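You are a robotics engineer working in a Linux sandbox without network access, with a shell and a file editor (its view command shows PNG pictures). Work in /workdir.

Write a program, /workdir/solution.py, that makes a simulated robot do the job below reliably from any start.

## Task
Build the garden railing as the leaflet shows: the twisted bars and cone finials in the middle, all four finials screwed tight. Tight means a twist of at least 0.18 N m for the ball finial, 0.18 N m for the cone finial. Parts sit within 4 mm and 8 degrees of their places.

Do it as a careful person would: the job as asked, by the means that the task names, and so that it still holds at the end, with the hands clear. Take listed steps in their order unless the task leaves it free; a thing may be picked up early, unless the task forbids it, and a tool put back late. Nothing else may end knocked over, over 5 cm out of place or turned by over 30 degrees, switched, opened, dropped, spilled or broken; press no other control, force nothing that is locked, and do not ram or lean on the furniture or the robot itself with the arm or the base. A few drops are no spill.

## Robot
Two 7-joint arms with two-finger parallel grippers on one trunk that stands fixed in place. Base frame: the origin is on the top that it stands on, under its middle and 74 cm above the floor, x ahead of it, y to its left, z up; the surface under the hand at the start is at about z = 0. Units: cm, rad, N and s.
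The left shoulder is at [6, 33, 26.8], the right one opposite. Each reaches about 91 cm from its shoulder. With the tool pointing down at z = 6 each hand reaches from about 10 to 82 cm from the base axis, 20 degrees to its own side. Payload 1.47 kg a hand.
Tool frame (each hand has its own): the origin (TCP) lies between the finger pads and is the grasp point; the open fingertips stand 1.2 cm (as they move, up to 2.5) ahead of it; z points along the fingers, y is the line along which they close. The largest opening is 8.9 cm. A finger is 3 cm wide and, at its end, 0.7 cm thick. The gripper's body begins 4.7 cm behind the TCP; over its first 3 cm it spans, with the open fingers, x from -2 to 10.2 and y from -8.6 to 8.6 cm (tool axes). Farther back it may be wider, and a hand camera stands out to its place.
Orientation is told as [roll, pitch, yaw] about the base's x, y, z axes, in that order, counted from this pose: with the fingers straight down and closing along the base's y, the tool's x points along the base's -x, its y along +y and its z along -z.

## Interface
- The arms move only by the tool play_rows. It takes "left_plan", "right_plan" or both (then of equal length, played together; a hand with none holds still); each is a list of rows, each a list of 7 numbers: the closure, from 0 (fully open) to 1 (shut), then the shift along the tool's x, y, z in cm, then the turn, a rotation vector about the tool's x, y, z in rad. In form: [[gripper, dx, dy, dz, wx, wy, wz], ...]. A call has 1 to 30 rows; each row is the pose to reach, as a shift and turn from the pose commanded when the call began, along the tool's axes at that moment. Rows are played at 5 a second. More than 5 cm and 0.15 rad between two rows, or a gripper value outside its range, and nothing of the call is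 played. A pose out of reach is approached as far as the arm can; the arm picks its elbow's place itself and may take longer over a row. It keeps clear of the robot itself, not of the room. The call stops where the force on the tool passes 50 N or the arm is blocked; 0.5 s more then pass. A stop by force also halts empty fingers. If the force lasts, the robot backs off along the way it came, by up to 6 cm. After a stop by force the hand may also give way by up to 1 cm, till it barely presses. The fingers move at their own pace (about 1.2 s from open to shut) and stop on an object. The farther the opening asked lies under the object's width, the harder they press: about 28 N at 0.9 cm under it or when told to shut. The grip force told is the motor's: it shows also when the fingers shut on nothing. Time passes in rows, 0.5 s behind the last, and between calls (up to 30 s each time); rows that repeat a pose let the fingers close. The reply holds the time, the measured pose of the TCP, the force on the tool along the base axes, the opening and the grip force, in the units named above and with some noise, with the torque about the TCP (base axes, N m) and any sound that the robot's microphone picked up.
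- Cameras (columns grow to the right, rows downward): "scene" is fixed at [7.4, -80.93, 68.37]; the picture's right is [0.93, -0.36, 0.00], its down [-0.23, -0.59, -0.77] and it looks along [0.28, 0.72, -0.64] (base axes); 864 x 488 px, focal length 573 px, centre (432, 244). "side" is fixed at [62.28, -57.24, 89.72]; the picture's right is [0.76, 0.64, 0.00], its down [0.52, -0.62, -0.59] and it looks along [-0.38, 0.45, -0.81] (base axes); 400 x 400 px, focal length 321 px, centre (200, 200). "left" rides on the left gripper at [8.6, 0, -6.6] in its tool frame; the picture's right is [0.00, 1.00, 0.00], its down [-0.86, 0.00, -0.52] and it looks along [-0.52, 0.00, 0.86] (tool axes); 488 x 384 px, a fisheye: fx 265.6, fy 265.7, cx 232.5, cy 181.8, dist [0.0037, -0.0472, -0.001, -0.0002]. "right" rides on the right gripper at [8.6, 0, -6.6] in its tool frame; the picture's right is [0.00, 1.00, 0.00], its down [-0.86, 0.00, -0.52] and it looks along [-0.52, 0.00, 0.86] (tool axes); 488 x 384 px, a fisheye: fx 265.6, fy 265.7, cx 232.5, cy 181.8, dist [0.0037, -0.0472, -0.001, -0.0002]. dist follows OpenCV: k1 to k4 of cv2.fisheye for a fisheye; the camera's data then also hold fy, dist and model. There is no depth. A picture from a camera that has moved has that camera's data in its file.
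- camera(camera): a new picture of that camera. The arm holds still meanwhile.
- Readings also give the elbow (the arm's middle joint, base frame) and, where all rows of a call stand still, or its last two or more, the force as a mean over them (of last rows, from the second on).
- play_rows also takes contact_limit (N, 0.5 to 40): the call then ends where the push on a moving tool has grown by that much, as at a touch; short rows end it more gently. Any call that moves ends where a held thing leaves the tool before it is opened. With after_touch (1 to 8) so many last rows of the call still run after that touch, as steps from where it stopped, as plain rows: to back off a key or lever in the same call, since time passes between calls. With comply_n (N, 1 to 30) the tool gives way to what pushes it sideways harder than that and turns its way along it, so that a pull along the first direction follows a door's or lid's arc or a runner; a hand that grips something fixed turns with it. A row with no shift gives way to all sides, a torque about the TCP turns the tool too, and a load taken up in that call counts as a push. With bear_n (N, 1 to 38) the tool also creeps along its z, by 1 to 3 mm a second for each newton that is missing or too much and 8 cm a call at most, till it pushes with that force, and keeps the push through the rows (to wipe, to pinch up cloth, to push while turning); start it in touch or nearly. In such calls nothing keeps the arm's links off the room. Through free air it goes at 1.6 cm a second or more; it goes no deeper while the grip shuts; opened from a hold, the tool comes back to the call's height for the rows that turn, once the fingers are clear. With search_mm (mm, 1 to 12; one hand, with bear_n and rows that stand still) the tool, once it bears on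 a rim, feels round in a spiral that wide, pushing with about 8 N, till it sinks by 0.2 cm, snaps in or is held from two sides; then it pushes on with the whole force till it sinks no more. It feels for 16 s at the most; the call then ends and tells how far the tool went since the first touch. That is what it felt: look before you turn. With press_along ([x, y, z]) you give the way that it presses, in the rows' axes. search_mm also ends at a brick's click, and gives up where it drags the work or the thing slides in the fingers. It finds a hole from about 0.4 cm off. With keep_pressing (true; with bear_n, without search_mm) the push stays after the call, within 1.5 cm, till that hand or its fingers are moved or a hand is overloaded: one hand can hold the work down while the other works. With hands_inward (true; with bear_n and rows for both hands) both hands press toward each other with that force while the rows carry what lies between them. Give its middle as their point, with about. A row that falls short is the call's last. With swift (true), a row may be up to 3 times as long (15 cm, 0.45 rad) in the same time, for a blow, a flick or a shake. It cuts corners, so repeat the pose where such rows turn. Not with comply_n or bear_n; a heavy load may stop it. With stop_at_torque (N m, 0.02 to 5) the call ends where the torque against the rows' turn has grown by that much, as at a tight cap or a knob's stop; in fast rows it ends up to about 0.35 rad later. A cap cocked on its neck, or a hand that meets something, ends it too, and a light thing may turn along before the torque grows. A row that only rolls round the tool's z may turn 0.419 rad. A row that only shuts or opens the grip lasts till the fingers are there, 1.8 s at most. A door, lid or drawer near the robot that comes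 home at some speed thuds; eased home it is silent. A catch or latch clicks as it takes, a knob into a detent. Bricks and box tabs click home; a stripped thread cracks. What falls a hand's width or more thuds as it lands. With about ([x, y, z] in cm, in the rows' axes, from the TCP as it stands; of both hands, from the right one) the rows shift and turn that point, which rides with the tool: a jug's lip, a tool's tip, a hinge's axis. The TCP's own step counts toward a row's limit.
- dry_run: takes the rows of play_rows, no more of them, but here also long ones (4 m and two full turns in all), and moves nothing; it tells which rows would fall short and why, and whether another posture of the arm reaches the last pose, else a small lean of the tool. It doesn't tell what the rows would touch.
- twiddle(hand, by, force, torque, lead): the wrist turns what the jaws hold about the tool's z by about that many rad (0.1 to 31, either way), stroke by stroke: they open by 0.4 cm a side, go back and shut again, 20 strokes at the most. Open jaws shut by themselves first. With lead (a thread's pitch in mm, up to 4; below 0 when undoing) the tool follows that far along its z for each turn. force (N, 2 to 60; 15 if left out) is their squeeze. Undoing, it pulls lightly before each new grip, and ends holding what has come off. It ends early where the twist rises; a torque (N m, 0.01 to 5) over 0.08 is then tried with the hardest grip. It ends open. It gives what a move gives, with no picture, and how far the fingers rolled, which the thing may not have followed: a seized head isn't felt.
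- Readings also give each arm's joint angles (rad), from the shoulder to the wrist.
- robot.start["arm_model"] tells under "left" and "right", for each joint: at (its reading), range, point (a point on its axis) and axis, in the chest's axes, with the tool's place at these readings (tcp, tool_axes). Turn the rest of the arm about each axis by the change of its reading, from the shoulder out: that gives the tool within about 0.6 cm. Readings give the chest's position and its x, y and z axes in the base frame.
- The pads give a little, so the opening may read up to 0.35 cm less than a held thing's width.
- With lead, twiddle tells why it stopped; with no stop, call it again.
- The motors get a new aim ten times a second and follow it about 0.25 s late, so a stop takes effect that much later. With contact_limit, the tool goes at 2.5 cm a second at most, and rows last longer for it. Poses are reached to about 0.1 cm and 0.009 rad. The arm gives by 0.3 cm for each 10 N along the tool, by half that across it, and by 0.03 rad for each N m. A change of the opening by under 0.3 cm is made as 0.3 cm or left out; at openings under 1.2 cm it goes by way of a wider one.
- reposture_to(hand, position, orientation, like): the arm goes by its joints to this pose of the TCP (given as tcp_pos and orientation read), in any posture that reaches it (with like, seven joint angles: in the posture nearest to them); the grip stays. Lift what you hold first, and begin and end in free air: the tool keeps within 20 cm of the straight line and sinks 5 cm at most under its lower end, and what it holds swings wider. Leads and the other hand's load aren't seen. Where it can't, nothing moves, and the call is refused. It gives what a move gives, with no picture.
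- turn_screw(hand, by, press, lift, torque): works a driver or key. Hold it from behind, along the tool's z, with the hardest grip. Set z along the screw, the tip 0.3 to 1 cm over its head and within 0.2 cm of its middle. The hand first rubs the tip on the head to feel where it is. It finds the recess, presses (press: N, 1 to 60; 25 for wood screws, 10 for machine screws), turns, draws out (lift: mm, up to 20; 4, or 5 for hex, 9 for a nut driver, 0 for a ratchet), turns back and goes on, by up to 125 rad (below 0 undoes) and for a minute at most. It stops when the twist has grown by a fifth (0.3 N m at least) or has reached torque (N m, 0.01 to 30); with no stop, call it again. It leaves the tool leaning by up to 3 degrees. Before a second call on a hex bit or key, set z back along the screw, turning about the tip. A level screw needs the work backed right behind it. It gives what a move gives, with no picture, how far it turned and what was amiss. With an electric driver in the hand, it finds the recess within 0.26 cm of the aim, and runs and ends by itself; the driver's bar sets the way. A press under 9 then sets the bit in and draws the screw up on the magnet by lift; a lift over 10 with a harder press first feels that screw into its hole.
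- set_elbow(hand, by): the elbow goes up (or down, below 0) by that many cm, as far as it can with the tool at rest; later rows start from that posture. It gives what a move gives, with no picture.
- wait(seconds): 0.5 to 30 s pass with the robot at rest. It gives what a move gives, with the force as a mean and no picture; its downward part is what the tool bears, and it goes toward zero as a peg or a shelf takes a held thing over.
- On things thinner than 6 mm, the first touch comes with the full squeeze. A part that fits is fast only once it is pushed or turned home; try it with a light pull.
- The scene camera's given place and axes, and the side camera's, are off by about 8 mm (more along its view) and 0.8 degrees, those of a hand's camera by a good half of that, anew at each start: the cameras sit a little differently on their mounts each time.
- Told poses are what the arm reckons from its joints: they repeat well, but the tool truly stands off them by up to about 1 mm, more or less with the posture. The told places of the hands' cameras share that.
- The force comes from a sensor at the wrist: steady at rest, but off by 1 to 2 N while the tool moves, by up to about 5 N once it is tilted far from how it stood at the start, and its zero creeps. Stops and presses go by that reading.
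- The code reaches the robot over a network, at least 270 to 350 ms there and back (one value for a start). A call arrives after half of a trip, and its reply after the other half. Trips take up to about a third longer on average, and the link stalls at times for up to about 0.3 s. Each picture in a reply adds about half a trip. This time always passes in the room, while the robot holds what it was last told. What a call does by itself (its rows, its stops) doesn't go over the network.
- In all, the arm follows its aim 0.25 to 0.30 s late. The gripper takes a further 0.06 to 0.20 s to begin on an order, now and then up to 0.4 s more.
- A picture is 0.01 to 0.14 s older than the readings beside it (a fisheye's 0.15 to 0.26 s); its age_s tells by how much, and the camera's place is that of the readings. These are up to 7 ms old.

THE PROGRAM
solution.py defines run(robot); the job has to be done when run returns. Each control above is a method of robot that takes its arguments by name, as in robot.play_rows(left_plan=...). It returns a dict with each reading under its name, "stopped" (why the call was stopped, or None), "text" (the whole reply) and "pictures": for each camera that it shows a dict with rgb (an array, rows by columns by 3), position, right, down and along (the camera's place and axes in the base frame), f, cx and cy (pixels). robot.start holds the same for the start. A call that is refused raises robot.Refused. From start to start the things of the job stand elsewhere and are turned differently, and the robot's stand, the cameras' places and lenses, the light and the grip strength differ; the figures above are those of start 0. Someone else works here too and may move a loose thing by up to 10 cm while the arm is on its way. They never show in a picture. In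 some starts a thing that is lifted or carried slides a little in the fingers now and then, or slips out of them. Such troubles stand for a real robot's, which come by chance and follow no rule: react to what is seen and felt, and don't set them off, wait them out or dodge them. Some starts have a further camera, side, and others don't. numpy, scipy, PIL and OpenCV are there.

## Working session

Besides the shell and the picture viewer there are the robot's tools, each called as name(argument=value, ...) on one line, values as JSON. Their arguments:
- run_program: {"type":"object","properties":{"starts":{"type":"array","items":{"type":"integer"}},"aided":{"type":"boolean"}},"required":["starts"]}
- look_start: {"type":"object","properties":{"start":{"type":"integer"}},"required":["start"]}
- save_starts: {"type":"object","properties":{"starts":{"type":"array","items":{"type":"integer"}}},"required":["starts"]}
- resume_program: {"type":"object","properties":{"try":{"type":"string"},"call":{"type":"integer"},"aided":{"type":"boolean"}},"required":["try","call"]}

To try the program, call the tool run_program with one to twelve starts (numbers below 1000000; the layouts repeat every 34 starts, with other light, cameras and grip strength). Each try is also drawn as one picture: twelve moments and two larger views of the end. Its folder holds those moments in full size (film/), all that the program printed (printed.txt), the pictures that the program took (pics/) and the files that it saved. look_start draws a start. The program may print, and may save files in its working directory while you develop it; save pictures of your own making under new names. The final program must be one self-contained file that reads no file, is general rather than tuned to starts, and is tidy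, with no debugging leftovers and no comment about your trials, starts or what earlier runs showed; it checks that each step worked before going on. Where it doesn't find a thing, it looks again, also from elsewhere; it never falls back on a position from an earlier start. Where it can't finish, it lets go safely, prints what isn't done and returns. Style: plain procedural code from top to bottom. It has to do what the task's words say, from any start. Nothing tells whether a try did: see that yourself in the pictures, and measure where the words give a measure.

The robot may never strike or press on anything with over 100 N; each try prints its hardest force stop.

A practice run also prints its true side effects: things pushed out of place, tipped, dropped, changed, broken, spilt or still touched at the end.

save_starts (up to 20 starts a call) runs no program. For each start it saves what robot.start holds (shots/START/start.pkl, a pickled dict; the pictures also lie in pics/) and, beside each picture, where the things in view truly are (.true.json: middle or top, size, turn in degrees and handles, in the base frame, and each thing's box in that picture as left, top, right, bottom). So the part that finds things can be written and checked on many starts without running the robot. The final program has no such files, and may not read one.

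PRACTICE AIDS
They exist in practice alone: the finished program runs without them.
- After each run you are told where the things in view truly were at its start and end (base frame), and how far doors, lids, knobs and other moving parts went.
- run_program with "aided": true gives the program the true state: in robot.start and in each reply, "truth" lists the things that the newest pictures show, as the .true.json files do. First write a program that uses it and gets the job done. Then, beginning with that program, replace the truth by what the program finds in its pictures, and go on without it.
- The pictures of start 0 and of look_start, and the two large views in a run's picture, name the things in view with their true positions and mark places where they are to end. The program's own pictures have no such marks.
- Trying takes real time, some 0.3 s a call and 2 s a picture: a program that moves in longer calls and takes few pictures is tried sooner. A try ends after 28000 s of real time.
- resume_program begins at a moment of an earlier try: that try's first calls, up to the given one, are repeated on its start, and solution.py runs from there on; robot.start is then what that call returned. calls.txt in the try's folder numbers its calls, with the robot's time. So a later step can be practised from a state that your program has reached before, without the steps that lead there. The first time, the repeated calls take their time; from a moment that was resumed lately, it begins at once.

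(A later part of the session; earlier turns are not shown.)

```bash
cd /workdir && cat dev/p2_motion.py
```

```text
# ---------------------------------------------------------------- arms: kinematics and clearance

OPEN, EMPTY = 8.88, 0.3  # the widest opening, and the one under which the fingers hold nothing
SLIP = 4.0  # how far a bar may have slid down in the fingers
GIVE_UP = 3  # after so many failures a pose is not tried again in the same step
PARKED = np.array([0, -0.6, 0, 1.6, 0, 1.2, 0])
STANCES = [(0, 0), (0.5, 0), (-0.5, 0), (1.1, 0), (-1.1, 0), (0, 2.7), (0, -2.7), (0, 1.9), (0, -1.9)]  # see postures
LENS = pose((8.6, 0, -6.6), np.array([[0, 1, 0], [-0.8559, 0, -0.5172], [-0.5172, 0, 0.8559]]).T)


def load_arms(start):
    for hand in HANDS:
        model = start["arm_model"][hand]
        axes = np.array(model["axis"], float)
        axes /= np.linalg.norm(axes, axis=1)[:, None]
        left, _, right = np.linalg.svd(np.array(model["tool_axes"], float).T)
        S["arm"][hand] = {"axes": axes, "cross": np.array([np.cross(np.eye(3), axis) for axis in axes]),
                          "points": np.array(model["point"], float), "at": np.array(model["at"], float),
                          "range": np.array(model["range"], float), "tool": pose(model["tcp"], left @ right),
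                          "chest": np.array(start["chest position"], float)}


def shoulder(hand):
    return S["arm"][hand]["points"][0] + S["arm"][hand]["chest"]


def chain(hand, joints):
    """For each row of joint angles: a point on every joint axis, the axes, and the tool's pose."""
    arm = S["arm"][hand]
    axes, place = np.tile(np.eye(3), (len(joints), 1, 1)), np.tile(arm["chest"], (len(joints), 1))
    points, directions = [], []
    for k in range(7):
        point, cross, angle = arm["points"][k], arm["cross"][k], (joints[:, k] - arm["at"][k])[:, None, None]
        points.append(axes @ point + place)
        directions.append(axes @ arm["axes"][k])
        axes = axes @ (np.eye(3) + np.sin(angle) * cross + (1 - np.cos(angle)) * (cross @ cross))
        place = points[-1] - axes @ point
    tools = np.tile(np.eye(4), (len(joints), 1, 1))
    tools[:, :3, :3], tools[:, :3, 3] = axes, place
    return np.stack(points, 1), np.stack(directions, 1), tools @ arm["tool"]


def solve(hand, joints, goals, rounds, weights=np.ones(7)):
    """Damped least squares from the given angles; returns the angles and whether they reach the goals."""
    joints = joints.copy()
    for _ in range(rounds + 1):
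        points, axes, tools = chain(hand, joints)
        miss = np.hstack([(goals[:, :3, 3] - tools[:, :3, 3]) / 30,
                          turn_vector(goals[:, :3, :3] @ tools[:, :3, :3].transpose(0, 2, 1))])
        jacobian = np.concatenate([np.cross(axes, tools[:, None, :3, 3] - points) / 30, axes], 2)
        weighted = jacobian * weights[:, None]
        square = jacobian.transpose(0, 2, 1) @ weighted + 2e-4 * np.eye(6)
        step = (weighted @ np.linalg.solve(square, miss[:, :, None]))[:, :, 0]
        joints += step * np.minimum(1, 0.5 / np.maximum(abs(step).max(1), 1e-9))[:, None]
    return joints, np.linalg.norm(miss, axis=1) < 0.004


def slack(hand, joints):
    """How far each posture is from a joint's end or from a stretched elbow."""
    ends = S["arm"][hand]["range"]
    return np.minimum(np.minimum(joints - ends[:, 0], ends[:, 1] - joints).min(-1), joints[..., 3] - 0.42)


def postures(hand, goals, swivel, flip):
    """Elbow-up postures for the goals, with the upper arm's roll held at the swivel, or else the forearm's at the flip."""
    arm = S["arm"][hand]
    joints = np.tile([0, -0.2, swivel, 2.4 if flip else 1.9, flip, -0.8 if flip else 1.4, 0], (len(goals), 1))
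    wrist, now = goals[:, :3, 3] - 20 * goals[:, :3, 2] - shoulder(hand), chain(hand, joints)[2][:, :3, 3] - shoulder(hand)
    joints[:, 0] = wrap(np.arctan2(wrist[:, 1], wrist[:, 0]) - np.arctan2(now[:, 1], now[:, 0])) * arm["axes"][0, 2]
    _, axes, tools = chain(hand, joints)
    twist = tools[:, :3, :3].transpose(0, 2, 1) @ goals[:, :3, :3]
    joints[:, 6] = (np.arctan2(twist[:, 1, 0] - twist[:, 0, 1], twist[:, 0, 0] + twist[:, 1, 1])
                    * (axes[:, 6] * tools[:, :3, 2]).sum(1))
    joints, good = solve(hand, joints, goals, 16, np.array([1, 1, flip != 0, 1, flip == 0, 1, 1.0]))
    joints[:, ::2] = wrap(joints[:, ::2])
    return joints, good


def follow(hand, joints, starts, goals, steps):
    """The postures that the arm passes on straight tool moves, and whether it gets through."""
    passed, good = [], np.ones(len(joints), bool)
    spin = turn_vector(starts[:, :3, :3].transpose(0, 2, 1) @ goals[:, :3, :3])
    for share in np.arange(1, steps + 1) / steps:
        now = starts * (1 - share) + goals * share
        now[:, :3, :3] = starts[:, :3, :3] @ Rotation.from_rotvec(spin * share).as_matrix()
        before = joints
        joints, reached = solve(hand, joints, now, 3)
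        good &= reached & (abs(joints - before).max(1) < 0.7) & (slack(hand, joints) > 0.06)
        passed.append(joints)
    return np.stack(passed, 1), good


def hand_spheres(gap):
    """Spheres (x, y, z, radius) that cover the gripper, in the tool frame."""
    tip, inner = tip_ahead(gap), gap / 2
    spheres = [(x, side * (inner + out), tip - back, radius) for side in (1, -1)
               for out, back, radius, xs in ((0.35, 0.35, 0.36, (-1.2, -0.4, 0.4, 1.2)), (0.35, 1.1, 0.4, (-1.15, 0, 1.15)),
                                             (0.7, 2.2, 0.8, (-0.85, 0.85)), (0.7, 3.5, 0.9, (-0.8, 0.8)),
                                             (1.4, 5.0, 1.4, (-0.6, 0.6)), (2.8, 6.6, 1.9, (0,)))
               for x in xs]
    spheres += [(0, y, -6.7, 2.1) for y in (-3, -1, 1, 3)] + [(0, y, -10, 3.2) for y in (-3.2, 0, 3.2)]
    spheres += [(0, 0, z, 4.6) for z in (-13.5, -18, -22, -26)] + [(0, y, -15, 1.6) for y in (-5.2, 5.2)]
    spheres += [(-3.9, y, z, 1.7) for y in (-0.9, 0.9) for z in (-8.7, -11)]
    spheres += [(8.8, 0, -7.1, 2.3), (6.6, 0, -9.4, 1.4), (4.6, 0, -10.9, 1.4)]
    return np.array(spheres, float)


def load_spheres(kind, held):
    """Spheres that cover a part held at this pose in the tool frame."""
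    if kind in PROFILES:
        own = np.array([(0, 0, z, r) for r, z in PROFILES[kind] if r - 0.3 < z < PROFILES[kind][-1][1] - r + 0.3])
    elif kind in BARS:
        own = np.array([(0, 0, z, 0.7) for z in np.linspace(0.7 - SLIP, 18.3, 16)])
    else:
        own = [(x, y, 0.4, 0.45) for x in np.linspace(-13.4, 13.4, 21) for y in (-0.8, 0.8)]
        own = np.array(own + [(x, 0, 1.7, 1.7) for x in (-14, 14) if kind == "scrolled"])
    return np.column_stack([apply(held, own[:, :3]), own[:, 3]])


def link_spheres(points, axes):
    """Spheres along forearm and wrist (the first seven) and upper arm, for the output of chain."""
    base, elbow, wrist = points[:, 1], points[:, 3], points[:, 5]
    centres = [wrist, wrist + 5 * axes[:, 5], wrist - 5 * axes[:, 5]]
    centres += [wrist + (elbow - wrist) * share for share in (0.2, 0.4, 0.6, 0.8)]
    centres += [elbow + 4 * axes[:, 3], elbow - 4 * axes[:, 3], elbow * 0.7 + base * 0.3, elbow * 0.4 + base * 0.6]
    return np.stack(centres, 1), np.array([5.5, 5, 5, 6.5, 6.5, 7, 7.5, 7, 7, 7.5, 7.5])


def other(hand):
    return HANDS[1 - HANDS.index(hand)]


def column(hand):
    """The arm's base, with the distance that the robot keeps from it."""
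    base = shoulder(hand)
    return [(pose(base * (1, 1, 0.2)), (0, 0, 5.3), 7.7), (pose(base * (1, 1, 0.7)), (0, 0, 9), 7.0),
            (pose(base * (1, 1, 0) + (0.9, 0, 0)), (0, 0, 3), 7.7), (pose(base * (1, 1, 0) + (-7, 0, 3.5)), (2, 1, 1), 1.5)]


def boxes_of(thing):
    """Rounded boxes (frame, half sizes, rounding) that cover a thing."""
    return [(thing["pose"] @ pose(middle, turn((sum(roll), 0, 0))), half, rounding)
            for middle, half, rounding, *roll in BOXES[thing["kind"]]]


def fixtures(skip=()):
    """Rounded boxes for the things on the table, the walls and the robot's post."""
    boxes = [(pose((0, 0, 4)), (0, 0, 4), 5.5), (pose((-3, 0, 10)), (6, 2, 0.5), 2), (pose((-6, 0, 45)), (4, 0, 35), 3)]
    return boxes + [box for thing in besides(*skip) for box in boxes_of(thing)] + S["room"]


def obstacles(hand, skip=(), alone=False):
    """The fixtures and the other arm, as it stands or, for a hand that works alone, as it is parked."""
    points, axes, tools = chain(other(hand), (PARKED if alone else joints_now(other(hand)))[None])
    centres, radii = link_spheres(points, axes)
    margin = 6.7 if alone or S["parked"][other(hand)] else 1
    arm = [(pose(centre), (0, 0, 0), radius + margin) for centre, radius in zip([*centres[0], shoulder(other(hand))], [*radii, 7])]
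    arm += [(frame, half, rounding + 1.5) for frame, half, rounding in column(other(hand))]
    return fixtures(skip) + arm + [(tools[0] @ pose((2.5, 0, -12)), (5, 5, 12), 4.5)]


def box_distance(boxes, centres):
    """Distance of each point from the nearest box."""
    nearest = np.full(centres.shape[:-1], np.inf, np.float32)
    centres = centres.astype(np.float32)
    for frame, half, rounding in boxes:
        out = abs((centres - np.float32(frame[:3, 3])) @ np.float32(frame[:3, :3])) - np.float32(half)
        inside = np.minimum(np.maximum(np.maximum(out[..., 0], out[..., 1]), out[..., 2]), 0)
        np.maximum(out, 0, out=out)
        np.minimum(nearest, np.sqrt(np.einsum("...k,...k", out, out)) + inside - rounding, out=nearest)
    return nearest


def arm_spheres(hand, joints, spheres):
    """For each posture the centres of these tool spheres and then of the links' spheres, and the radii of all."""
    points, axes, tools = chain(hand, joints)
    links, link_radii = link_spheres(points, axes)
    centres = np.concatenate([spheres[:, :3] @ tools[:, :3, :3].transpose(0, 2, 1) + tools[:, None, :3, 3], links], 1)
    return centres, np.concatenate([spheres[:, 3] + np.clip(-spheres[:, 2] - 3, 0, 10) * 0.06, link_radii + 0.8])


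def eased(room, leeway):
    """Room that is short of 1 cm, made to look less short."""
    return room + leeway * np.maximum(1 - room, 0) / 2


def clearance(hand, joints, spheres, boxes, floor=0.0, leeway=0.0):
    """For each posture, the least room of the arm with these tool spheres.

    floor lowers the table for the fingers; leeway lets the arm come nearer to itself, where the robot keeps it clear anyway.
    """
    centres, radii = arm_spheres(hand, joints, spheres)
    lowered = floor * np.concatenate([spheres[:, 2] > -2.2, np.zeros(len(radii) - len(spheres))])
    room = np.minimum(box_distance(boxes, centres), centres[..., 2] + lowered) - radii
    own = box_distance(column(hand), centres[:, :-6]) - radii[:-6]
    upper = (np.linalg.norm(centres[:, :len(spheres) + 3, None] - centres[:, None, -4:], axis=3).min(2)
             - radii[:len(spheres) + 3] - 5)
    return np.minimum(room.min(1), eased(np.minimum(own.min(1), upper.min(1)), leeway))


def failures(hand, option):
    """How often this hand has failed at the last pose of the option."""
    gaps = [apart(tool, option["path"][-1]) for failed_hand, tool in S["failed"] if failed_hand == hand]
    return sum(distance < 2 and angle < 0.3 for distance, angle in gaps)


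def blame(option, times=1):
    S["failed"] += [(option["hand"], option["path"][-1])] * times


def choose(hand, options, gap, skip=(), alone=False, floor=1.5, stances=STANCES):
    """Ranks options {"path": tool poses, "cost": number} by whether the arm can follow them, and by their room."""
    spheres, boxes, ranked = hand_spheres(gap), obstacles(hand, skip, alone), {}
    counts = [failures(hand, option) for option in options]
    options = [dict(option, cost=option["cost"] + 4 * count) for option, count in zip(options, counts) if count < GIVE_UP]
    for swivel, flip in stances:
        todo = [k for k in range(len(options)) if k not in ranked or ranked[k]["room"] < 1.0]
        if not todo:
            break
        paths = np.array([options[k]["path"] for k in todo])
        joints, good = postures(hand, paths[:, 0], swivel, flip)
        good &= slack(hand, joints) > 0.1
        todo, paths, passed = np.array(todo)[good], paths[good], joints[good][:, None]
        if not len(todo):
            continue
        good = np.ones(len(todo), bool)
        for leg in range(paths.shape[1] - 1):
            distance, angle = np.max([apart(path[leg], path[leg + 1]) for path in paths], 0)
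            steps = int(np.clip(max(distance / 2.5, angle / 0.25), 1, 8))
            more, through = follow(hand, passed[:, -1], paths[:, leg], paths[:, leg + 1], steps)
            passed, good = np.concatenate([passed, more], 1), good & through
        for k, row in zip(todo[good], passed[good]):
            room, ease = clearance(hand, row, spheres, boxes, floor, S["leeway"]).min(), slack(hand, row).min()
            score = 2 * min(room, 1.0) + 0.3 * min(room, 3.0) + 2 * min(ease, 0.4) - 20 * (room <= 0)
            score -= 0.3 * abs(swivel) + 2 * abs(flip) + options[k]["cost"]
            if k not in ranked or score > ranked[k]["score"]:
                ranked[k] = dict(options[k], hand=hand, joints=row[0], room=room, score=score, flip=flip)
    return sorted(ranked.values(), key=lambda option: -option["score"])


# ---------------------------------------------------------------- arms: moves

def keep(reply):
    S["reply"] = reply
    return reply


def reading(hand, name):
    return np.array(S["reply"][f"{hand}_{name}"], float)


def joints_now(hand):
    return reading(hand, "joint angles")


def gap_now(hand):
    return float(reading(hand, "finger_gap"))


def tool_now(hand):
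    roll, pitch, yaw = reading(hand, "orientation")
    return tool_pose(reading(hand, "tcp_pos"), yaw, pitch, roll)


def pause(seconds=0.5):
    return keep(S["robot"].wait(seconds=seconds))


def play(hand, poses, gap=None, **how):
    """Plays one row per pose. Returns why the call was stopped, or None."""
    if gap is not None:
        S["closure"][hand] = float(np.clip(1 - gap / OPEN, 0, 1))
    reply = keep(S["robot"].play_rows(**{f"{hand}_plan": rows_for(hand, poses)}, **how))
    distance, angle = apart(tool_now(hand), poses[-1])
    short = "bear_n" not in how and (distance > 0.6 or angle > 0.05)
    S["aim"][hand] = tool_now(hand) if reply["stopped"] or short or "bear_n" in how else poses[-1]
    debug_move(hand, reply, short)
    return reply["stopped"] or ("fell short" if short else None)


def slide(hand, goal, gap=None, step=2.5, **how):
    """A straight tool move. Returns why it was stopped, or None."""
    start = S["aim"][hand]
    distance, angle = apart(start, goal)
    count = int(np.ceil(max(distance / step, angle / 0.12, 1e-6)))
    poses = [between(start, goal, (k + 1) / count) for k in range(count)]
    for first in range(0, count, 24):
        stopped = play(hand, poses[first:first + 24], gap, **how)
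        if stopped:
            return stopped
    return None


def set_gap(hand, gap):
    play(hand, [S["aim"][hand]], gap)
    return gap_now(hand)


def hoists(hand, posture, tool, heights, spheres, boxes):
    """For each height a (tool pose, posture) that a straight and clear move up from this one leads to, or None."""
    inward = (shoulder(hand) - tool[:3, 3]) * (1, 1, 0)
    far, tops = norm(inward), []
    for height in heights:
        rise = max(height - tool[2, 3], 0)
        pull = np.clip(far - np.sqrt(max(60 ** 2 - max(height - 2, 0) ** 2, 400)) - 6, 0, rise) if far > 30 else -min(30 - far, rise)
        tops += [shifted(raised(tool, rise), inward / far * pull * share) for share in ((0, 0.5, 1) if far > 26 else (1, 0.5, 0))]
    tops = np.array(tops)
    passed, good = follow(hand, np.tile(posture, (len(tops), 1)), np.tile(tool, (len(tops), 1, 1)), tops, 8)
    good |= np.linalg.norm(tops[:, :3, 3] - tool[:3, 3], axis=1) < 0.01
    room = clearance(hand, np.vstack([posture, *passed]), spheres, boxes)
    good &= room[1:].reshape(len(tops), -1).min(1) > min(room[0] - 0.2, 1.0)
    return [next(((tops[n], passed[n, -1]) for n in range(k, k + 3) if good[n]), None) for k in range(0, len(tops), 3)]


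def swing_room(hand, postures, spheres, boxes):
    """The least room on joint moves through the postures.

    Less of it is asked for close to a cramped first or last posture, and more of it by the light leaflet.
    """
    passed = np.vstack([np.linspace(a, b, int(4 + 9 * abs(b - a).max())) for a, b in zip(postures, postures[1:])])
    rooms = [clearance(hand, passed, spheres, boxes)]
    for leaflet in of_kind("leaflet"):
        centres, radii = arm_spheres(hand, passed, spheres)
        rooms.append(0.55 * ((box_distance(boxes_of(leaflet), centres) - radii).min(1) - 1))
    excuses = [[0.8 - room[end] - 4 * abs(passed - passed[end]).max(1) for end in (0, -1)] for room in rooms]
    return (np.array(rooms) + np.maximum(np.max(excuses, 1), 0)).min()


def route(hand, joints, goal, load, detour):
    """A clear way to a posture: up, across by the joints, down. Returns the top of the way up and the postures across, or None."""
    gap = max(gap_now(hand), OPEN * (1 - S["closure"][hand]))
    spheres = hand_spheres(gap) if load is None else np.vstack([hand_spheres(gap), load])
    boxes, start = obstacles(hand), S["aim"][hand]
    heights = [h for h in range(8, 60, 4) if h > min(start[2, 3], goal[2, 3]) - 4]
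    ends = zip(hoists(hand, joints_now(hand), start, heights, spheres, boxes), hoists(hand, joints, goal, heights, spheres, boxes))
    ways = [(up[0], [up[1], down[1]]) for up, down in ends if up and down]
    detours = []
    for top, (first, last) in [ways[k] for k in S["dice"].integers(len(ways), size=60)] if ways else ():
        via = (first + last) / 2 + S["dice"].normal(size=7) * (0.4, 0.4, 0.2, 0.4, 0.2, 0.4, 1.2)
        detours += [(top, [first, via, last])] * bool(slack(hand, via) > 0.1)
    best, least, ample = None, 0.3, 2.5 if load is None else 1.6
    for way in detours if detour else ways + detours:
        if least > (ample if detour or len(way[1]) == 2 else 1.0):
            break
        room = swing_room(hand, way[1], spheres, boxes)
        if room > least + 0.3:
            best, least = way, room
    return best


def swing(hand, joints, retries=2):
    """Moves by the joints, in pieces so short that the robot takes the direct way. Returns whether it got there."""
    start = joints_now(hand)
    points, _, tools = chain(hand, np.linspace(start, joints, 9))
    places = tools[:, :3, 3]
    bulge = places - np.linspace(places[0], places[-1], 9)
    if np.linalg.norm(bulge, axis=1).max() > 14 or bulge[:, 2].min() < -3.5:
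        return swing(hand, (start + joints) / 2, retries) and swing(hand, joints, retries)
    angles = Rotation.from_matrix(tools[-1, :3, :3] @ DOWNWARD).as_euler("xyz")
    try:
        reply = keep(S["robot"].reposture_to(hand=hand, position=places[-1].tolist(), orientation=angles.tolist(), like=joints.tolist()))
    except S["robot"].Refused:
        debug("refused", start.round(1), joints.round(1))
        return retries > 0 and swing(hand, (start + joints) / 2, retries - 1) and swing(hand, joints, retries - 1)
    S["aim"][hand] = tool_now(hand) if reply["stopped"] else tools[-1]
    debug_move(hand, reply, False)
    return not reply["stopped"] and np.linalg.norm(chain(hand, joints_now(hand)[None])[0][0] - points[-1], axis=1).max() < 7


def travel(hand, option, load=None):
    """Takes the hand to the first pose of a ranked option. Returns whether it got there."""
    goal = option["path"][0]
    for attempt in range(3):
        way = route(hand, option["joints"], goal, load, attempt > 0)
        if way is None or load is not None and gap_now(hand) < EMPTY:
            debug("no route")
            return False
        top, postures = way
        debug("detour", attempt) if len(postures) > 2 else None
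        S["parked"][hand] = False
        if apart(top, S["aim"][hand])[0] > 0.3 and slide(hand, top, step=4):
            continue
        if all(swing(hand, posture) for posture in postures[1:]):
            return apart(S["aim"][hand], goal)[0] < 0.15 or not slide(hand, goal, step=4)
    return False


def rows_for(hand, poses):
    steps = [inverse(S["aim"][hand]) @ goal for goal in poses]
    return [[S["closure"][hand], *map(float, step[:3, 3]), *map(float, turn_vector(step[:3, :3]))] for step in steps]


def in_reach(hand, poses):
    return not len(poses) or "every row is in reach" in S["robot"].dry_run(**{f"{hand}_plan": rows_for(hand, poses)})["text"]


def go(ranked, load=None, least=0.0, tries=6):
    """Travels to the best option that has room and a clear way, and returns it; None if there is none."""
    for option in [option for option in ranked if option["room"] > least][:tries]:
        arrived = travel(option["hand"], option, load)
        if load is not None and gap_now(option["hand"]) < EMPTY:
            raise Astray("the part has left the fingers")
        if arrived and in_reach(option["hand"], option["path"][1:]):
            return option
        blame(option, GIVE_UP if arrived else 1)
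        debug("option failed", option["path"][0][:3, 3], option["room"])
    return None


def park(hand):
    """Folds the arm high over its own base."""
    joints = np.r_[PARKED[:6], np.clip(joints_now(hand)[6], -2.6, 2.6)]
    if not S["parked"][hand]:
        S["parked"][hand] = travel(hand, {"path": chain(hand, joints[None])[2], "joints": joints})
        debug("parked", hand, S["parked"][hand])


def employ(hand):
    park(other(hand))
    S["busy"] = hand
```

```bash
cd /workdir && sed -n 1,470p dev/p5_steps.py
```

```text
# ---------------------------------------------------------------- planning a carry

STEPS = [("twisted", -4.0), ("twisted", 4.0), ("plain", -12.0), ("plain", 12.0), ("straight", 0.0),
         *[("knuckle", x) for x in SOCKET_X], ("scrolled", 0.0),
         ("cone", -4.0), ("cone", 4.0), ("ball", -12.0), ("ball", 12.0)]
NAMES = {"twisted": "twisted bar", "plain": "plain bar", "straight": "straight rail", "scrolled": "scrolled rail",
         "knuckle": "knuckle", "cone": "cone finial", "ball": "ball finial"}
PIN_TOP, THREAD_START = SOCKET_FLOOR + BAR_LENGTH, 20.0
SEAT_Z = {"twisted": 1.2, "plain": 1.2, "straight": 14.7, "knuckle": 15.5, "scrolled": 18.5, "cone": 19.3, "ball": 19.3}
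GRIPS = {  # height of the gripped point on the upright part, its width there, and how far the fingertips go past it
    "twisted": (12.85, 1.2, 0.63), "plain": (12.85, 1.2, 0.63), "straight": (0.4, 2.4, 1.0), "scrolled": (0.4, 2.4, 1.0),
    "knuckle": (1.5, 2.7, 1.2), "ball": (2.55, 2.7, 0.65), "cone": (2.2, 2.58, 1.2)}
SYMMETRY = {"twisted": 4, "plain": 4, "straight": 2, "scrolled": 2, "knuckle": 12, "ball": 12, "cone": 12}
TWIST = 0.28  # N m to which the finials are screwed
TURNING_TIPS = {"cone": 21.0, "ball": 21.9}  # height of the fingertips while they spin a finial; at a ball they pass over the scroll
TIGHTENING_TIPS = {"cone": 20.9, "ball": 21.42}  # and while they tighten it, on either side of the scroll
SLANTS = [  # grips on a lying round part: (tilt along it, side of the camera, roll round it, cost)
    *[(tilt, side, 0, 0) for tilt, side in ((0.4, -1), (0.56, -1), (0.5, 1), (0.95, 1), (1.05, 1), (1.15, 1))],
    *[(0.55, side, roll, 1 + 4 * abs(roll)) for side in (1, -1) for roll in (0.35, -0.35, 0.55, -0.55)]]


def entry_z(kind):
    return SOCKET_TOP if kind in BARS else PIN_TOP


def hover_z(kind):
    return entry_z(kind) + 1.3 + SLIP * (kind in BARS) + 1.5 * (kind in RAILS) + 1.2 * (kind in FINIALS)


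def grip_on(point, axes, width, bite):
    """The tool pose that has the point between the pads, with the fingertips clear of the table."""
    tool = pose(point, axes) @ pose((0.6 * axes[2, 0], 0, bite - tip_ahead(width)))
    tips = apply(tool, level(rectangle(1.5, width / 2 + 0.7), tip_ahead(width)))
    return raised(tool, max(0.13 - tips[:, 2].min(), 0))


def holds(kind, frame):
    """Ways to hold a part so that it can be seated or stood up: tool poses, and for each the part's pose in the tool frame."""
    height, width, bite = GRIPS[kind]
    ways = []
    if kind in RAILS and lean(frame) > 0.2:
        return []
    if not lying(frame):
        for tilt in (0, 0.2, -0.2) if kind in RAILS else (0, 0.3, -0.3, 0.6, -0.6):
            turned = [frame @ flat_pose(0, 0, 0, spin) for spin in spins(SYMMETRY[kind])]
            tools = [grip_on(apply(own, (0, 0, height)), own[:3, :3] @ turn((0, tilt, 0)) @ DOWNWARD, width, bite) for own in turned]
            ways.append({"helds": [inverse(tool) @ own for tool, own in zip(tools, turned)], "tools": tools, "cost": 4 * abs(tilt)})
    else:
        slants = SLANTS
        if kind in BARS:
            height, slants = 13.1 if kind == "twisted" else 10, [(tilt, 1, 0, 0) for tilt in (0.55, 0.8, 1.0)]
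        for tilt, side, roll, cost in slants:
            for end in [frame, frame @ pose((0, 0, KNUCKLE_HIGH), DOWNWARD)][:1 + (kind == "knuckle")]:
                level_axes = tool_pose((0, 0, 0), heading(end[:3, 2]), tilt)[:3, :3] * (side, side, 1)
                tool = grip_on(apply(end, (0, 0, height)), turn(roll * end[:3, 2]) @ level_axes, width, 1.1)
                own = inverse(tool) @ end
                ways.append({"helds": [own @ flat_pose(0, 0, 0, heading(own[1, :2]) - np.pi / 2)], "tools": [tool], "cost": cost})
    return [dict(way, kind=kind, height=height, width=width, open=width + play_room, cost=way["cost"] + extra)
            for play_room, extra in ((2.6, 0), (1.3, 3)) for way in ways]


def rough_holds(thing):
    """Ways to hold a part anyhow, only to bring it to a better place; the easiest that have room round the gripper."""
    kind, frame = thing["kind"], thing["pose"]
    axis, ways = frame[:3, 0 if kind in RAILS else 2], []
    boxes, bases = fixtures([thing, *of_kind("rest")]), column("left") + column("right")
    if kind in PROFILES:
        piece = apply(frame, SHAPES[kind]["points"]) - middle_of(kind, frame)
        starts = [(0, aside, yaw, 0, lying(frame) * (abs(np.sin(yaw)) + 2 * abs(np.sin(2 * yaw))) + abs(aside))
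                  for yaw in spins(12) for aside in (0, 0.8, -0.8)]
    else:
        piece = (level(rectangle(1.2, 0.4), 0)[:, [2, 0, 1]] if kind in RAILS else level(rectangle(0.65, 0.65), 0)) @ frame[:3, :3].T
        starts = [(offset, 0, yaw, -np.arcsin(axis[2]) * np.cos(yaw), abs(offset) / 2)
                  for yaw in spins(2) for offset in (0, 2, -2, 4.5, -4.5, 7, -7)[:5 if kind in BARS else 7]]
    leans = [(0, 0), (0.5, 0), (-0.5, 0), (0, 0.3), (0, -0.3), (0, 0.6), (0, -0.6), (0.9, 0), *product((0.5, -0.5), (0.35, -0.35))]
    for (offset, aside, yaw, slope, cost), (pitch, roll), bite, play_room in product(starts, leans, (1.0, 0.5), (2.6, 1.1)):
        axes = tool_pose((0, 0, 0), heading(axis) + yaw, slope + pitch, roll)[:3, :3]
        across = piece @ axes[:, 1]
        point = middle_of(kind, frame) + offset * axis + aside * axes[:, 0] + (across.max() + across.min()) / 2 * axes[:, 1]
        tool, width = grip_on(point, axes, np.ptp(across), bite), np.ptp(across)
        spheres = hand_spheres(width + play_room)
        room, own = [(box_distance(each, apply(tool, spheres[:, :3])) - spheres[:, 3]).min() for each in (boxes, bases)]
        room = min(room, eased(own, S["leeway"]))
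        cost += 2 * abs(pitch) + 4 * abs(roll) + 2 * (pitch > 0.6) + (bite < 1) + 1.5 * (play_room < 2) - 2 * min(room - 1, 0)
        ways += [{"helds": [inverse(tool) @ frame], "tools": [tool], "cost": cost, "kind": kind, "width": width,
                  "open": width + play_room, "rough": True}] * bool(room > 0)
    return sorted(ways, key=lambda way: way["cost"])[:250 if S["leeway"] else 60]


def approach(tool):
    """Tool poses from which a thing is looked at and then taken."""
    return [raised(tool @ pose((0, 0, -5)), 3), tool @ pose((0, 0, -3)), tool]


def sightings(kind, held, above):
    """Tool poses from which the seat under this pose shows on either side of the held part, and a bar's end against the table."""
    tool = above @ inverse(held)
    across, eye = tool[:3, 1], tool @ LENS
    back = np.cross(across, UP) * np.sign(np.cross(across, UP) @ (tool[:3, 0] + 0.5 * tool[:3, 2]))
    gaze = np.arctan2(-eye[:3, 2] @ back, -eye[2, 2])
    away = max((eye[2, 3] - entry_z(kind)) * np.tan(gaze - 0.4) - (eye - tool)[:3, 3] @ back, -2.5)
    beyond = above[:3, 3] + np.linspace(0, above[2, 3] / (eye - above)[2, 3], 20)[:, None] * (above - eye)[:3, 3]
    for more in (0, -1, 1, -2, 2, -3, 3, 4, 5, 6, 0):
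        shifts = [(away + more) * back + side * 3.0 * across for side in (1, -1)]
        if kind not in BARS or any(box_distance(boxes_of(S["foot"]), beyond + shift).min() > 1.5 for shift in shifts):
            break
    return [shifted(tool, shift) for shift in shifts]


def seatings(kind, held, x):
    """Tool paths that show the seat from both sides, and then bring the held part into it."""
    if kind in FINIALS and held[2, 2] > -0.99:
        return []
    options = []
    for spin in spins(SYMMETRY[kind]):
        seat = foot() @ flat_pose(x, 0, THREAD_START if kind in FINIALS else SEAT_Z[kind], spin)
        seated, above = seat @ inverse(held), raised(seat, hover_z(kind) - seat[2, 3])
        strokes = [seated @ flat_pose(0, 0, 0, angle) for angle in (0.9, -0.9) if kind in FINIALS]
        options.append({"path": [*sightings(kind, held, above), above @ inverse(held), *strokes, seated], "spin": spin,
                        "cost": 0.5 * abs(np.cos(spin)) * (kind not in RAILS)})
    return options


def settings(held, places):
    """Tool paths that set a held part down at one of the (pose, cost) places; a steep tool leaves it leaning a little."""
    options = []
    for frame, cost in places:
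        tool = max([frame @ flat_pose(0, 0, 0, spin) @ inverse(held) for spin in spins(1 + lying(frame))], key=lambda tool: -tool[2, 2])
        extra = max(lean(tool @ pose(axes=DOWNWARD)) - (1.12 if tool[2, 0] > 0.3 else 0.56 if tool[2, 0] < -0.3 else 0.8), 0)
        if extra < 0.14:
            hinge = np.cross(tool[:3, 2], -UP)
            tip = pose(frame[:3, 3] + UP * 1.15 * np.sin(extra), turn(hinge / max(norm(hinge), 1e-9) * extra))
            tool = tip @ shifted(tool, -frame[:3, 3])
            options.append({"path": [raised(tool, 4), tool @ pose((0, 0, -4)), tool], "cost": cost + 5 * extra, "frame": frame})
    return options


def plan_carry(thing, places, deliveries, rough=False):
    """Hands and holds with which the thing can be taken at one of the (pose, cost) places, and delivered; best first."""
    plans = []
    by_hold = zip(*[rough_holds(thing) if rough else holds(thing["kind"], frame) for frame, _ in places])
    for same in sorted(by_hold, key=lambda same: same[0]["cost"]):
        hold = same[0]
        if any(plan["sure"] and plan["cost"] < hold["cost"] for plan in plans):
            break
        paths = deliveries(hold["helds"][0])
        grips = [{"path": approach(tool), "held": held, "cost": cost, "frame": frame}
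                 for each, (frame, cost) in zip(same, places) for tool, held in zip(each["tools"], each["helds"])]
        for hand in HANDS if paths else ():
            takes = roomy(choose(hand, grips, hold["open"], skip=[thing, *of_kind("rest")], alone=True))
            gives = takes and roomy(choose(hand, paths, hold["width"] + 1, skip=[thing], alone=True))
            if gives:
                sure = all((rough or best["room"] > 0.55) and not best["flip"] and not failures(hand, best) for best in (takes[0], gives[0]))
                plans.append(dict(hold, hand=hand, takes=takes, sure=sure,
                                  score=takes[0]["score"] + gives[0]["score"] - hold["cost"] - 0.5 * (hand != S["busy"])))
    return sorted(plans, key=lambda plan: -plan["score"])


def roomy(ranked):
    return [option for option in ranked if option["room"] > 0]


def free_places(thing, rest):
    """Places on free parts of the table, with their costs, for the thing resting in this pose."""
    far, right, left = S["edges"]
    spots = np.array([(a, b, 1.5) for a in np.arange(14, min(far, 80) - 8, 4) for b in np.arange(right + 10, left - 9, 4)])
    room = box_distance(fixtures([thing]) + column("left") + column("right"), spots)
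    reach = np.min([abs(np.linalg.norm((spots - shoulder(hand))[:, :2], axis=1) - 40) for hand in HANDS], 0)
    cost = np.linalg.norm(spots - thing["pose"][:3, 3], axis=1) / 25 - np.minimum(room, 12) / 3 + reach / 20
    cost += 100 * ((room < 4.5) | (reach > 19))
    body, places = load_spheres(thing["kind"], rest), []
    while len(places) < 80 and cost.min() < 50:
        k = cost.argmin()
        frames = [flat_pose(*spots[k, :2], 0, spin) for spin in spins(12)]
        places += [(frame @ rest, cost[k]) for frame in frames
                   if (box_distance(fixtures([thing]), apply(frame, body[:, :3])) - body[:, 3]).min() > 2.5]
        cost[np.linalg.norm(spots - spots[k], axis=1) < 9] = 100
    return [(frame, price - places[0][1]) for frame, price in places]


def good_places(thing, rest, deliveries):
    """The free places from which the thing, resting in this pose, is best taken on, and the least score of doing so."""
    places = free_places(thing, rest)
    symmetric = thing["kind"] in PROFILES and not lying(rest)
    plans = plan_carry(thing, [(frame, 0) for frame, _ in places[::12 if symmetric else 1]], deliveries) if places else []
    least = plans[0]["score"] - 1 if plans else -np.inf
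    good = [take["frame"] for plan in plans for take in plan["takes"] if plan["score"] - plan["takes"][0]["score"] + take["score"] > least]
    return [(frame, cost) for frame, cost in places
            if any(apart(frame, each)[0] < 0.1 and (symmetric or apart(frame, each)[1] < 0.1) for each in good)], least


def tipped(kind, angle):
    """The pose of a part on the table with its middle over the origin: a rail rolled, or another part tilted, by the angle."""
    return grounded(kind, pose(axes=turn((angle, 0, 0) if kind in RAILS else (0, angle, 0))) @ pose((0, 0, -MIDDLES[kind])))


def plan_stopover(thing, to_seat, to_beat):
    """Plans that put the thing down where it is taken on better: upright or, if that is awkward, lying."""
    kind, frame = thing["kind"], thing["pose"]
    plans, rest, landing = [], np.eye(4), np.eye(4)
    if kind in PROFILES or kind in BARS and not lying(frame):
        upright, then = good_places(thing, rest, to_seat)
        plans = [dict(plan, places=upright, score=min(plan["score"], then) - 1.5)
                 for plan in plan_carry(thing, [(frame, 0)], lambda held: settings(held, upright))[:1]]
        if max([to_beat] + [plan["score"] for plan in plans]) > 2:
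            return plans
    if kind in RAILS:
        roll = roll_of(frame)
        landing = tipped(kind, np.copysign(max(abs(roll) - 0.75, min(abs(roll), 0.7)), roll))
    elif lying(frame):
        rest, landing = tipped(kind, np.pi / 2), tipped(kind, np.pi / 2 if kind in BARS else lean(frame))
    if kind in PROFILES and lying(frame):
        places, least = good_places(thing, rest, lambda held: settings(held, upright))
        then = min(least, then) - 1.5
    else:
        places, then = good_places(thing, rest, to_seat)
    places = [(place @ inverse(rest) @ landing, cost) for place, cost in places]
    return plans + [dict(plan, places=places, score=min(plan["score"], then) - 1.5)
                    for plan in plan_carry(thing, [(frame, 0)], lambda held: settings(held, places), rough=True)[:1]]


def on_railing(thing):
    """Whether a loose part touches the railing, where it may be in the way."""
    body = load_spheres(thing["kind"], thing["pose"])[3 * (thing["kind"] in BARS):]
    return (box_distance([box for part in (S["foot"], *built()) for box in boxes_of(part)], body[:, :3]) - body[:, 3]).min() < 0.5


def plan_step(kind, x):
    """Chooses a part and how to carry it: to its seat, or to a better place on the table, or not at all (None)."""
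    def to_seat(held):
        return seatings(kind, held, x)

    for things in ([thing for thing in loose(kind) if on_railing(thing)], loose(kind)):
        plans = [(thing, plan) for thing in things if kind in BARS or lean(thing["pose"]) < 0.2
                 for plan in plan_carry(thing, [(thing["pose"], 0)], to_seat)[:1]]
        for thing in sorted(things, key=lambda thing: norm(thing["pose"][:3, 3] - apply(foot(), (x, 0, 0)))):
            to_beat = max([plan["score"] for _, plan in plans], default=-np.inf)
            if to_beat < (-np.inf if thing.get("stowed") else 3):
                plans += [(thing, plan) for plan in plan_stopover(thing, to_seat, to_beat)]
        if plans:
            return max(plans, key=lambda pair: pair[1]["score"])
    return loose(kind)[0], None


def drags(thing):
    """Tool paths that set the shut fingertips on a part and draw it to where it has more room."""
    kind, frame = thing["kind"], thing["pose"]
    body, boxes = load_spheres(kind, frame)[3 * (kind in BARS):], fixtures([thing, *of_kind("rest")])

    def merit(way):
        moved = body[:, :3] + way * np.array([1, 2, 4, 6])[:, None, None]
        room = np.minimum(box_distance(boxes, moved) - body[:, 3], 4)
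        reach = min(abs(norm((moved[-1].mean(0) - shoulder(hand))[:2]) - 40) for hand in HANDS)
        return room.min(1).sum() + room.mean() - reach / 4 - 20 * (not on_table(moved[-1].mean(0), 4))

    way = max((turn((0, 0, angle))[:, 0] for angle in spins(16)), key=merit)
    middle, along = line_of(kind, frame) if kind not in PROFILES else (middle_of(kind, frame), np.zeros(3))
    top = apply(frame, SHAPES[kind]["points"])[:, 2].max() - middle[2] if kind in PROFILES else 0.7
    leans = [(0, 0), *[pair for angle in (0.2, -0.2, 0.45, -0.45) for pair in ((angle, 0), (0, angle))]]
    options = []
    for offset, yaw, (pitch, roll) in product((0, 2, -2, 4, -4, 6, -6)[:7 if along.any() else 1], spins(4), leans):
        tool = tool_pose(middle + offset * along + top * UP + 0.4 * way, heading(way) + yaw, pitch, roll) @ pose((0, 0, -tip_ahead(0)))
        options.append({"path": [raised(tool, 5), raised(tool, 0.6), shifted(raised(tool, 0.6), 5 * way)],
                        "cost": abs(offset) / 4 + 3 * abs(pitch + roll)})
    return options


# ---------------------------------------------------------------- taking a part and setting it down

def recognise(thing, view):
    """Fits the thing in a close picture. It has to show as thought, unless it has been found there for the second time."""
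    kind, before = thing["kind"], thing["pose"]
    middle = middle_of(kind, before)
    views = views_for(kind, middle, [view], besides(thing))
    frame, quality = refit(kind, before, views, (10, 6, 4, 3, 2, 2))
    if quality == 0:
        frame, quality = refit(kind, before, [view], (6, 4, 3, 2, 2))
    share = overlap(views, kind, frame)
    alike = share > 0.65 and quality + share > 1.15 if kind in PROFILES else quality > 0.4
    bores = bores_shown(views, frame) if kind == "knuckle" and lean(frame) < 0.2 else []
    debug("refit", kind, frame[:3, 3] - before[:3, 3], round(lean(frame), 2), round(quality, 2), round(share, 2), np.array(bores))
    if alike and min(bores, default=1) > 0.15:
        thing["pose"] = frame
    elif share < 0.15 or not doubted(kind, before):
        S["doubts"].append(middle)
        raise Astray(f"the {NAMES[kind]} is not where it was")


def withdraw(hand, by):
    slide(hand, S["aim"][hand] @ pose((0, 0, -3)), step=1.0)
    slide(hand, raised(S["aim"][hand], by))


def take(thing, plan):
    """Grips the thing and lifts it. Returns the hold, or None if it has to be planned anew."""
    hand, kind = plan["hand"], thing["kind"]
    employ(hand)
    set_gap(hand, plan["open"])
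    option = go(plan["takes"])
    if option is None:
        return None
    label("take " + kind)
    own = inverse(thing["pose"]) @ option["path"][-1]
    for k in range(2):
        if slide(hand, approach(thing["pose"] @ own)[k], contact_limit=8):
            blame(option)
            raise Astray(f"something is in the way to the {NAMES[kind]}")
        if not (k and kind in BARS and not lying(thing["pose"])):
            recognise(thing, look(hand))
    tr(kind, thing["pose"][:3, 3])
    grip = thing["pose"] @ own
    grip = raised(grip, max(0.13 - apply(grip, level(rectangle(1.5, plan["width"] / 2 + 0.7), tip_ahead(plan["width"])))[:, 2].min(), 0))
    blocked = slide(hand, raised(grip, 0.8), step=0.5, contact_limit=5) or slide(hand, grip, step=0.2, contact_limit=4)
    narrowest, widest = (0.4, plan["open"]) if "rough" in plan else (plan["width"] - 0.45, plan["width"] + 0.45)
    if blocked and apart(tool_now(hand), grip)[0] > 0.45 or not narrowest < set_gap(hand, 0) < widest:
        say("bad grip", hand)
        blame(option)
        set_gap(hand, plan["open"])
        withdraw(hand, 3)
        raise Astray(f"the {NAMES[kind]} cannot be gripped as planned")
    say("grip", hand)
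    deeper = (tool_now(hand)[2, 3] - (thing["pose"] @ own)[2, 3]) * UP
    held, stood = shifted(option["held"], -grip[:3, :3].T @ deeper), thing["pose"]
    hold = dict(plan, thing=thing, held=held, gripped=held, stood=tool_now(hand) @ held)
    hold["width"], thing["pose"], S["hold"] = gap_now(hand) if "rough" in plan else plan["width"], None, hold
    way = stood[:3, 2] if kind in BARS and not lying(stood) else UP
    slide(hand, shifted(grip, way * (5.5 + SLIP * (kind in BARS))), step=1.0)
    check_hold()
    if kind in BARS and lying(stood) and "rough" not in plan:
        pause()
        measure_held(hold, [look(hand)])
    return hold


def check_hold():
    if gap_now(S["hold"]["hand"]) < EMPTY:
        raise Astray(f"the {NAMES[S['hold']['kind']]} has left the fingers")


def carry(hold, options):
    """Takes the held part to the first pose of the best option, and returns that."""
    load = load_spheres(hold["kind"], hold["held"])
    option = go(choose(hold["hand"], options, hold["width"] + 1), load)
    if option is None:
        raise Astray(f"there is no way for the {NAMES[hold['kind']]}")
    return option


def release(hold, by=2.6):
    set_gap(hold["hand"], hold["width"] + by)
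    S["hold"] = None


def land(hold, tool):
    """Lowers the held part onto the table, where it rests with the tool at about this pose, and lets go."""
    hand, rolled = hold["hand"], abs(tool[2, 1])
    if not slide(hand, raised(tool, 0.9), step=0.3, contact_limit=4):
        slide(hand, raised(tool, -1.0), step=0.08, contact_limit=2.5)
    say(f"landed {tool_now(hand)[2, 3] - tool[2, 3]:.2f}", hand)
    check_hold()
    if hold["kind"] in PROFILES and tool_now(hand)[2, 3] - tool[2, 3] > 1.4:
        slide(hand, raised(S["aim"][hand], 4))
        raise Astray(f"something lies under the {NAMES[hold['kind']]}")
    if rolled > 0.4:
        slide(hand, raised(S["aim"][hand], 0.4))
    release(hold, 2.6 - 2 * rolled)
    withdraw(hand, 4)


def find_again(thing):
    """Looks how a part has come to rest."""
    short = missing(thing["kind"])
    take_stock([], [thing])
    if missing(thing["kind"]) > short:
        raise Astray(f"the {NAMES[thing['kind']]} is not where it was put")


def set_down(hold):
    """Puts the held part on its free place, and looks how it has come to rest if it was only roughly held."""
    label("set " + hold["kind"])
    thing, option = hold["thing"], carry(hold, settings(hold["held"], hold["places"]))
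    land(hold, option["path"][-1])
    thing["pose"] = option["frame"]
    if "rough" in hold:
        find_again(thing)


def drag(thing):
    """Draws a part that cannot be gripped where it lies toward open table, with the fingertips pressed on it."""
    ranked = [option for hand in HANDS for option in choose(hand, drags(thing), 0, skip=[thing, *of_kind("rest")], alone=True)]
    for option in sorted(roomy(ranked), key=lambda option: -option["score"])[:4]:
        hand, (_, first, last) = option["hand"], option["path"]
        employ(hand)
        set_gap(hand, 0)
        if go([option]):
            if slide(hand, first, step=0.5, contact_limit=3) or slide(hand, raised(first, -1.5), step=0.15, contact_limit=3):
                way = (last - first)[:3, 3]
                play(hand, [shifted(S["aim"][hand], way * share) for share in np.arange(1, 17) / 16],
                     bear_n=5, press_along=[float(v) for v in -S["aim"][hand][2, :3]])
                thing["pose"] = shifted(thing["pose"], 0.6 * way)
            say("dragged", hand)
            slide(hand, raised(S["aim"][hand], 6))
            set_gap(hand, OPEN)
            return find_again(thing)
    raise Stuck(f"neither hand can get at the {NAMES[thing['kind']]}")


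def put_aside(hold):
    """Puts the held part back where it was taken, or else on a free place."""
    kind, stood = hold["kind"], hold["stood"]
    thing, tool = {"kind": kind, "pose": stood}, stood @ inverse(hold["held"])
    back = [] if on_railing(thing) else [{"path": [raised(tool, 5.5 + SLIP), tool], "cost": 0}]
    elsewhere = settings(hold["held"], free_places(thing, grounded(kind, shifted(stood, -middle_of(kind, stood)))))
    for options in (back, elsewhere):
        try:
            option = carry(hold, options)
            if options is elsewhere or "stowed" not in hold["thing"]:
                return land(hold, option["path"][-1])
            if enter(hold, stood, BLOCK_TOP) and lower(hold, BLOCK_FLOOR - 0.6, 0.2, 5):
                release(hold)
                return withdraw(hold["hand"], 4)
            lift(hold, BLOCK_TOP + 2)
        except Astray as trouble:
            print(f"{trouble}; trying another way to put it down")


def give_back():
    """Frees the hand of what is still in it; at the last by lowering that beside the railing till it touches."""
    hold = S["hold"]
    if hold is None:
        return
    hand = hold["hand"]
    if gap_now(hand) > EMPTY:
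        put_aside(hold)
    if S["hold"] and gap_now(hand) > EMPTY:
        along, across, _ = (inverse(foot()) @ held_pose(hold))[:3, 3]
        if abs(along) < 19 and abs(across) < 9:
            side = np.sign((shoulder(hand) - foot()[:3, 3]) @ foot()[:3, 1])
            slide(hand, shifted(S["aim"][hand], foot()[:3, 1] * (9 * side - across)), contact_limit=4)
        slide(hand, raised(S["aim"][hand], -held_height(hold)), step=0.3, contact_limit=4)
    if S["hold"]:
        release(hold)
        withdraw(hand, 4)


# ---------------------------------------------------------------- putting a part in its place

def held_pose(hold):
    return tool_now(hold["hand"]) @ hold["held"]


def held_height(hold):
    return held_pose(hold)[2, 3]


def lower(hold, height, step=0.08, limit=2.5):
    """Lowers the held part till its foot is at this height. Returns whether it touched something before."""
    hand = hold["hand"]
    touched = slide(hand, raised(S["aim"][hand], height - held_height(hold)), step=step, contact_limit=limit)
    check_hold()
    return bool(touched)


def lift(hold, height):
    slide(hold["hand"], raised(S["aim"][hold["hand"]], height - held_height(hold)), step=1.0)
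    check_hold()
```

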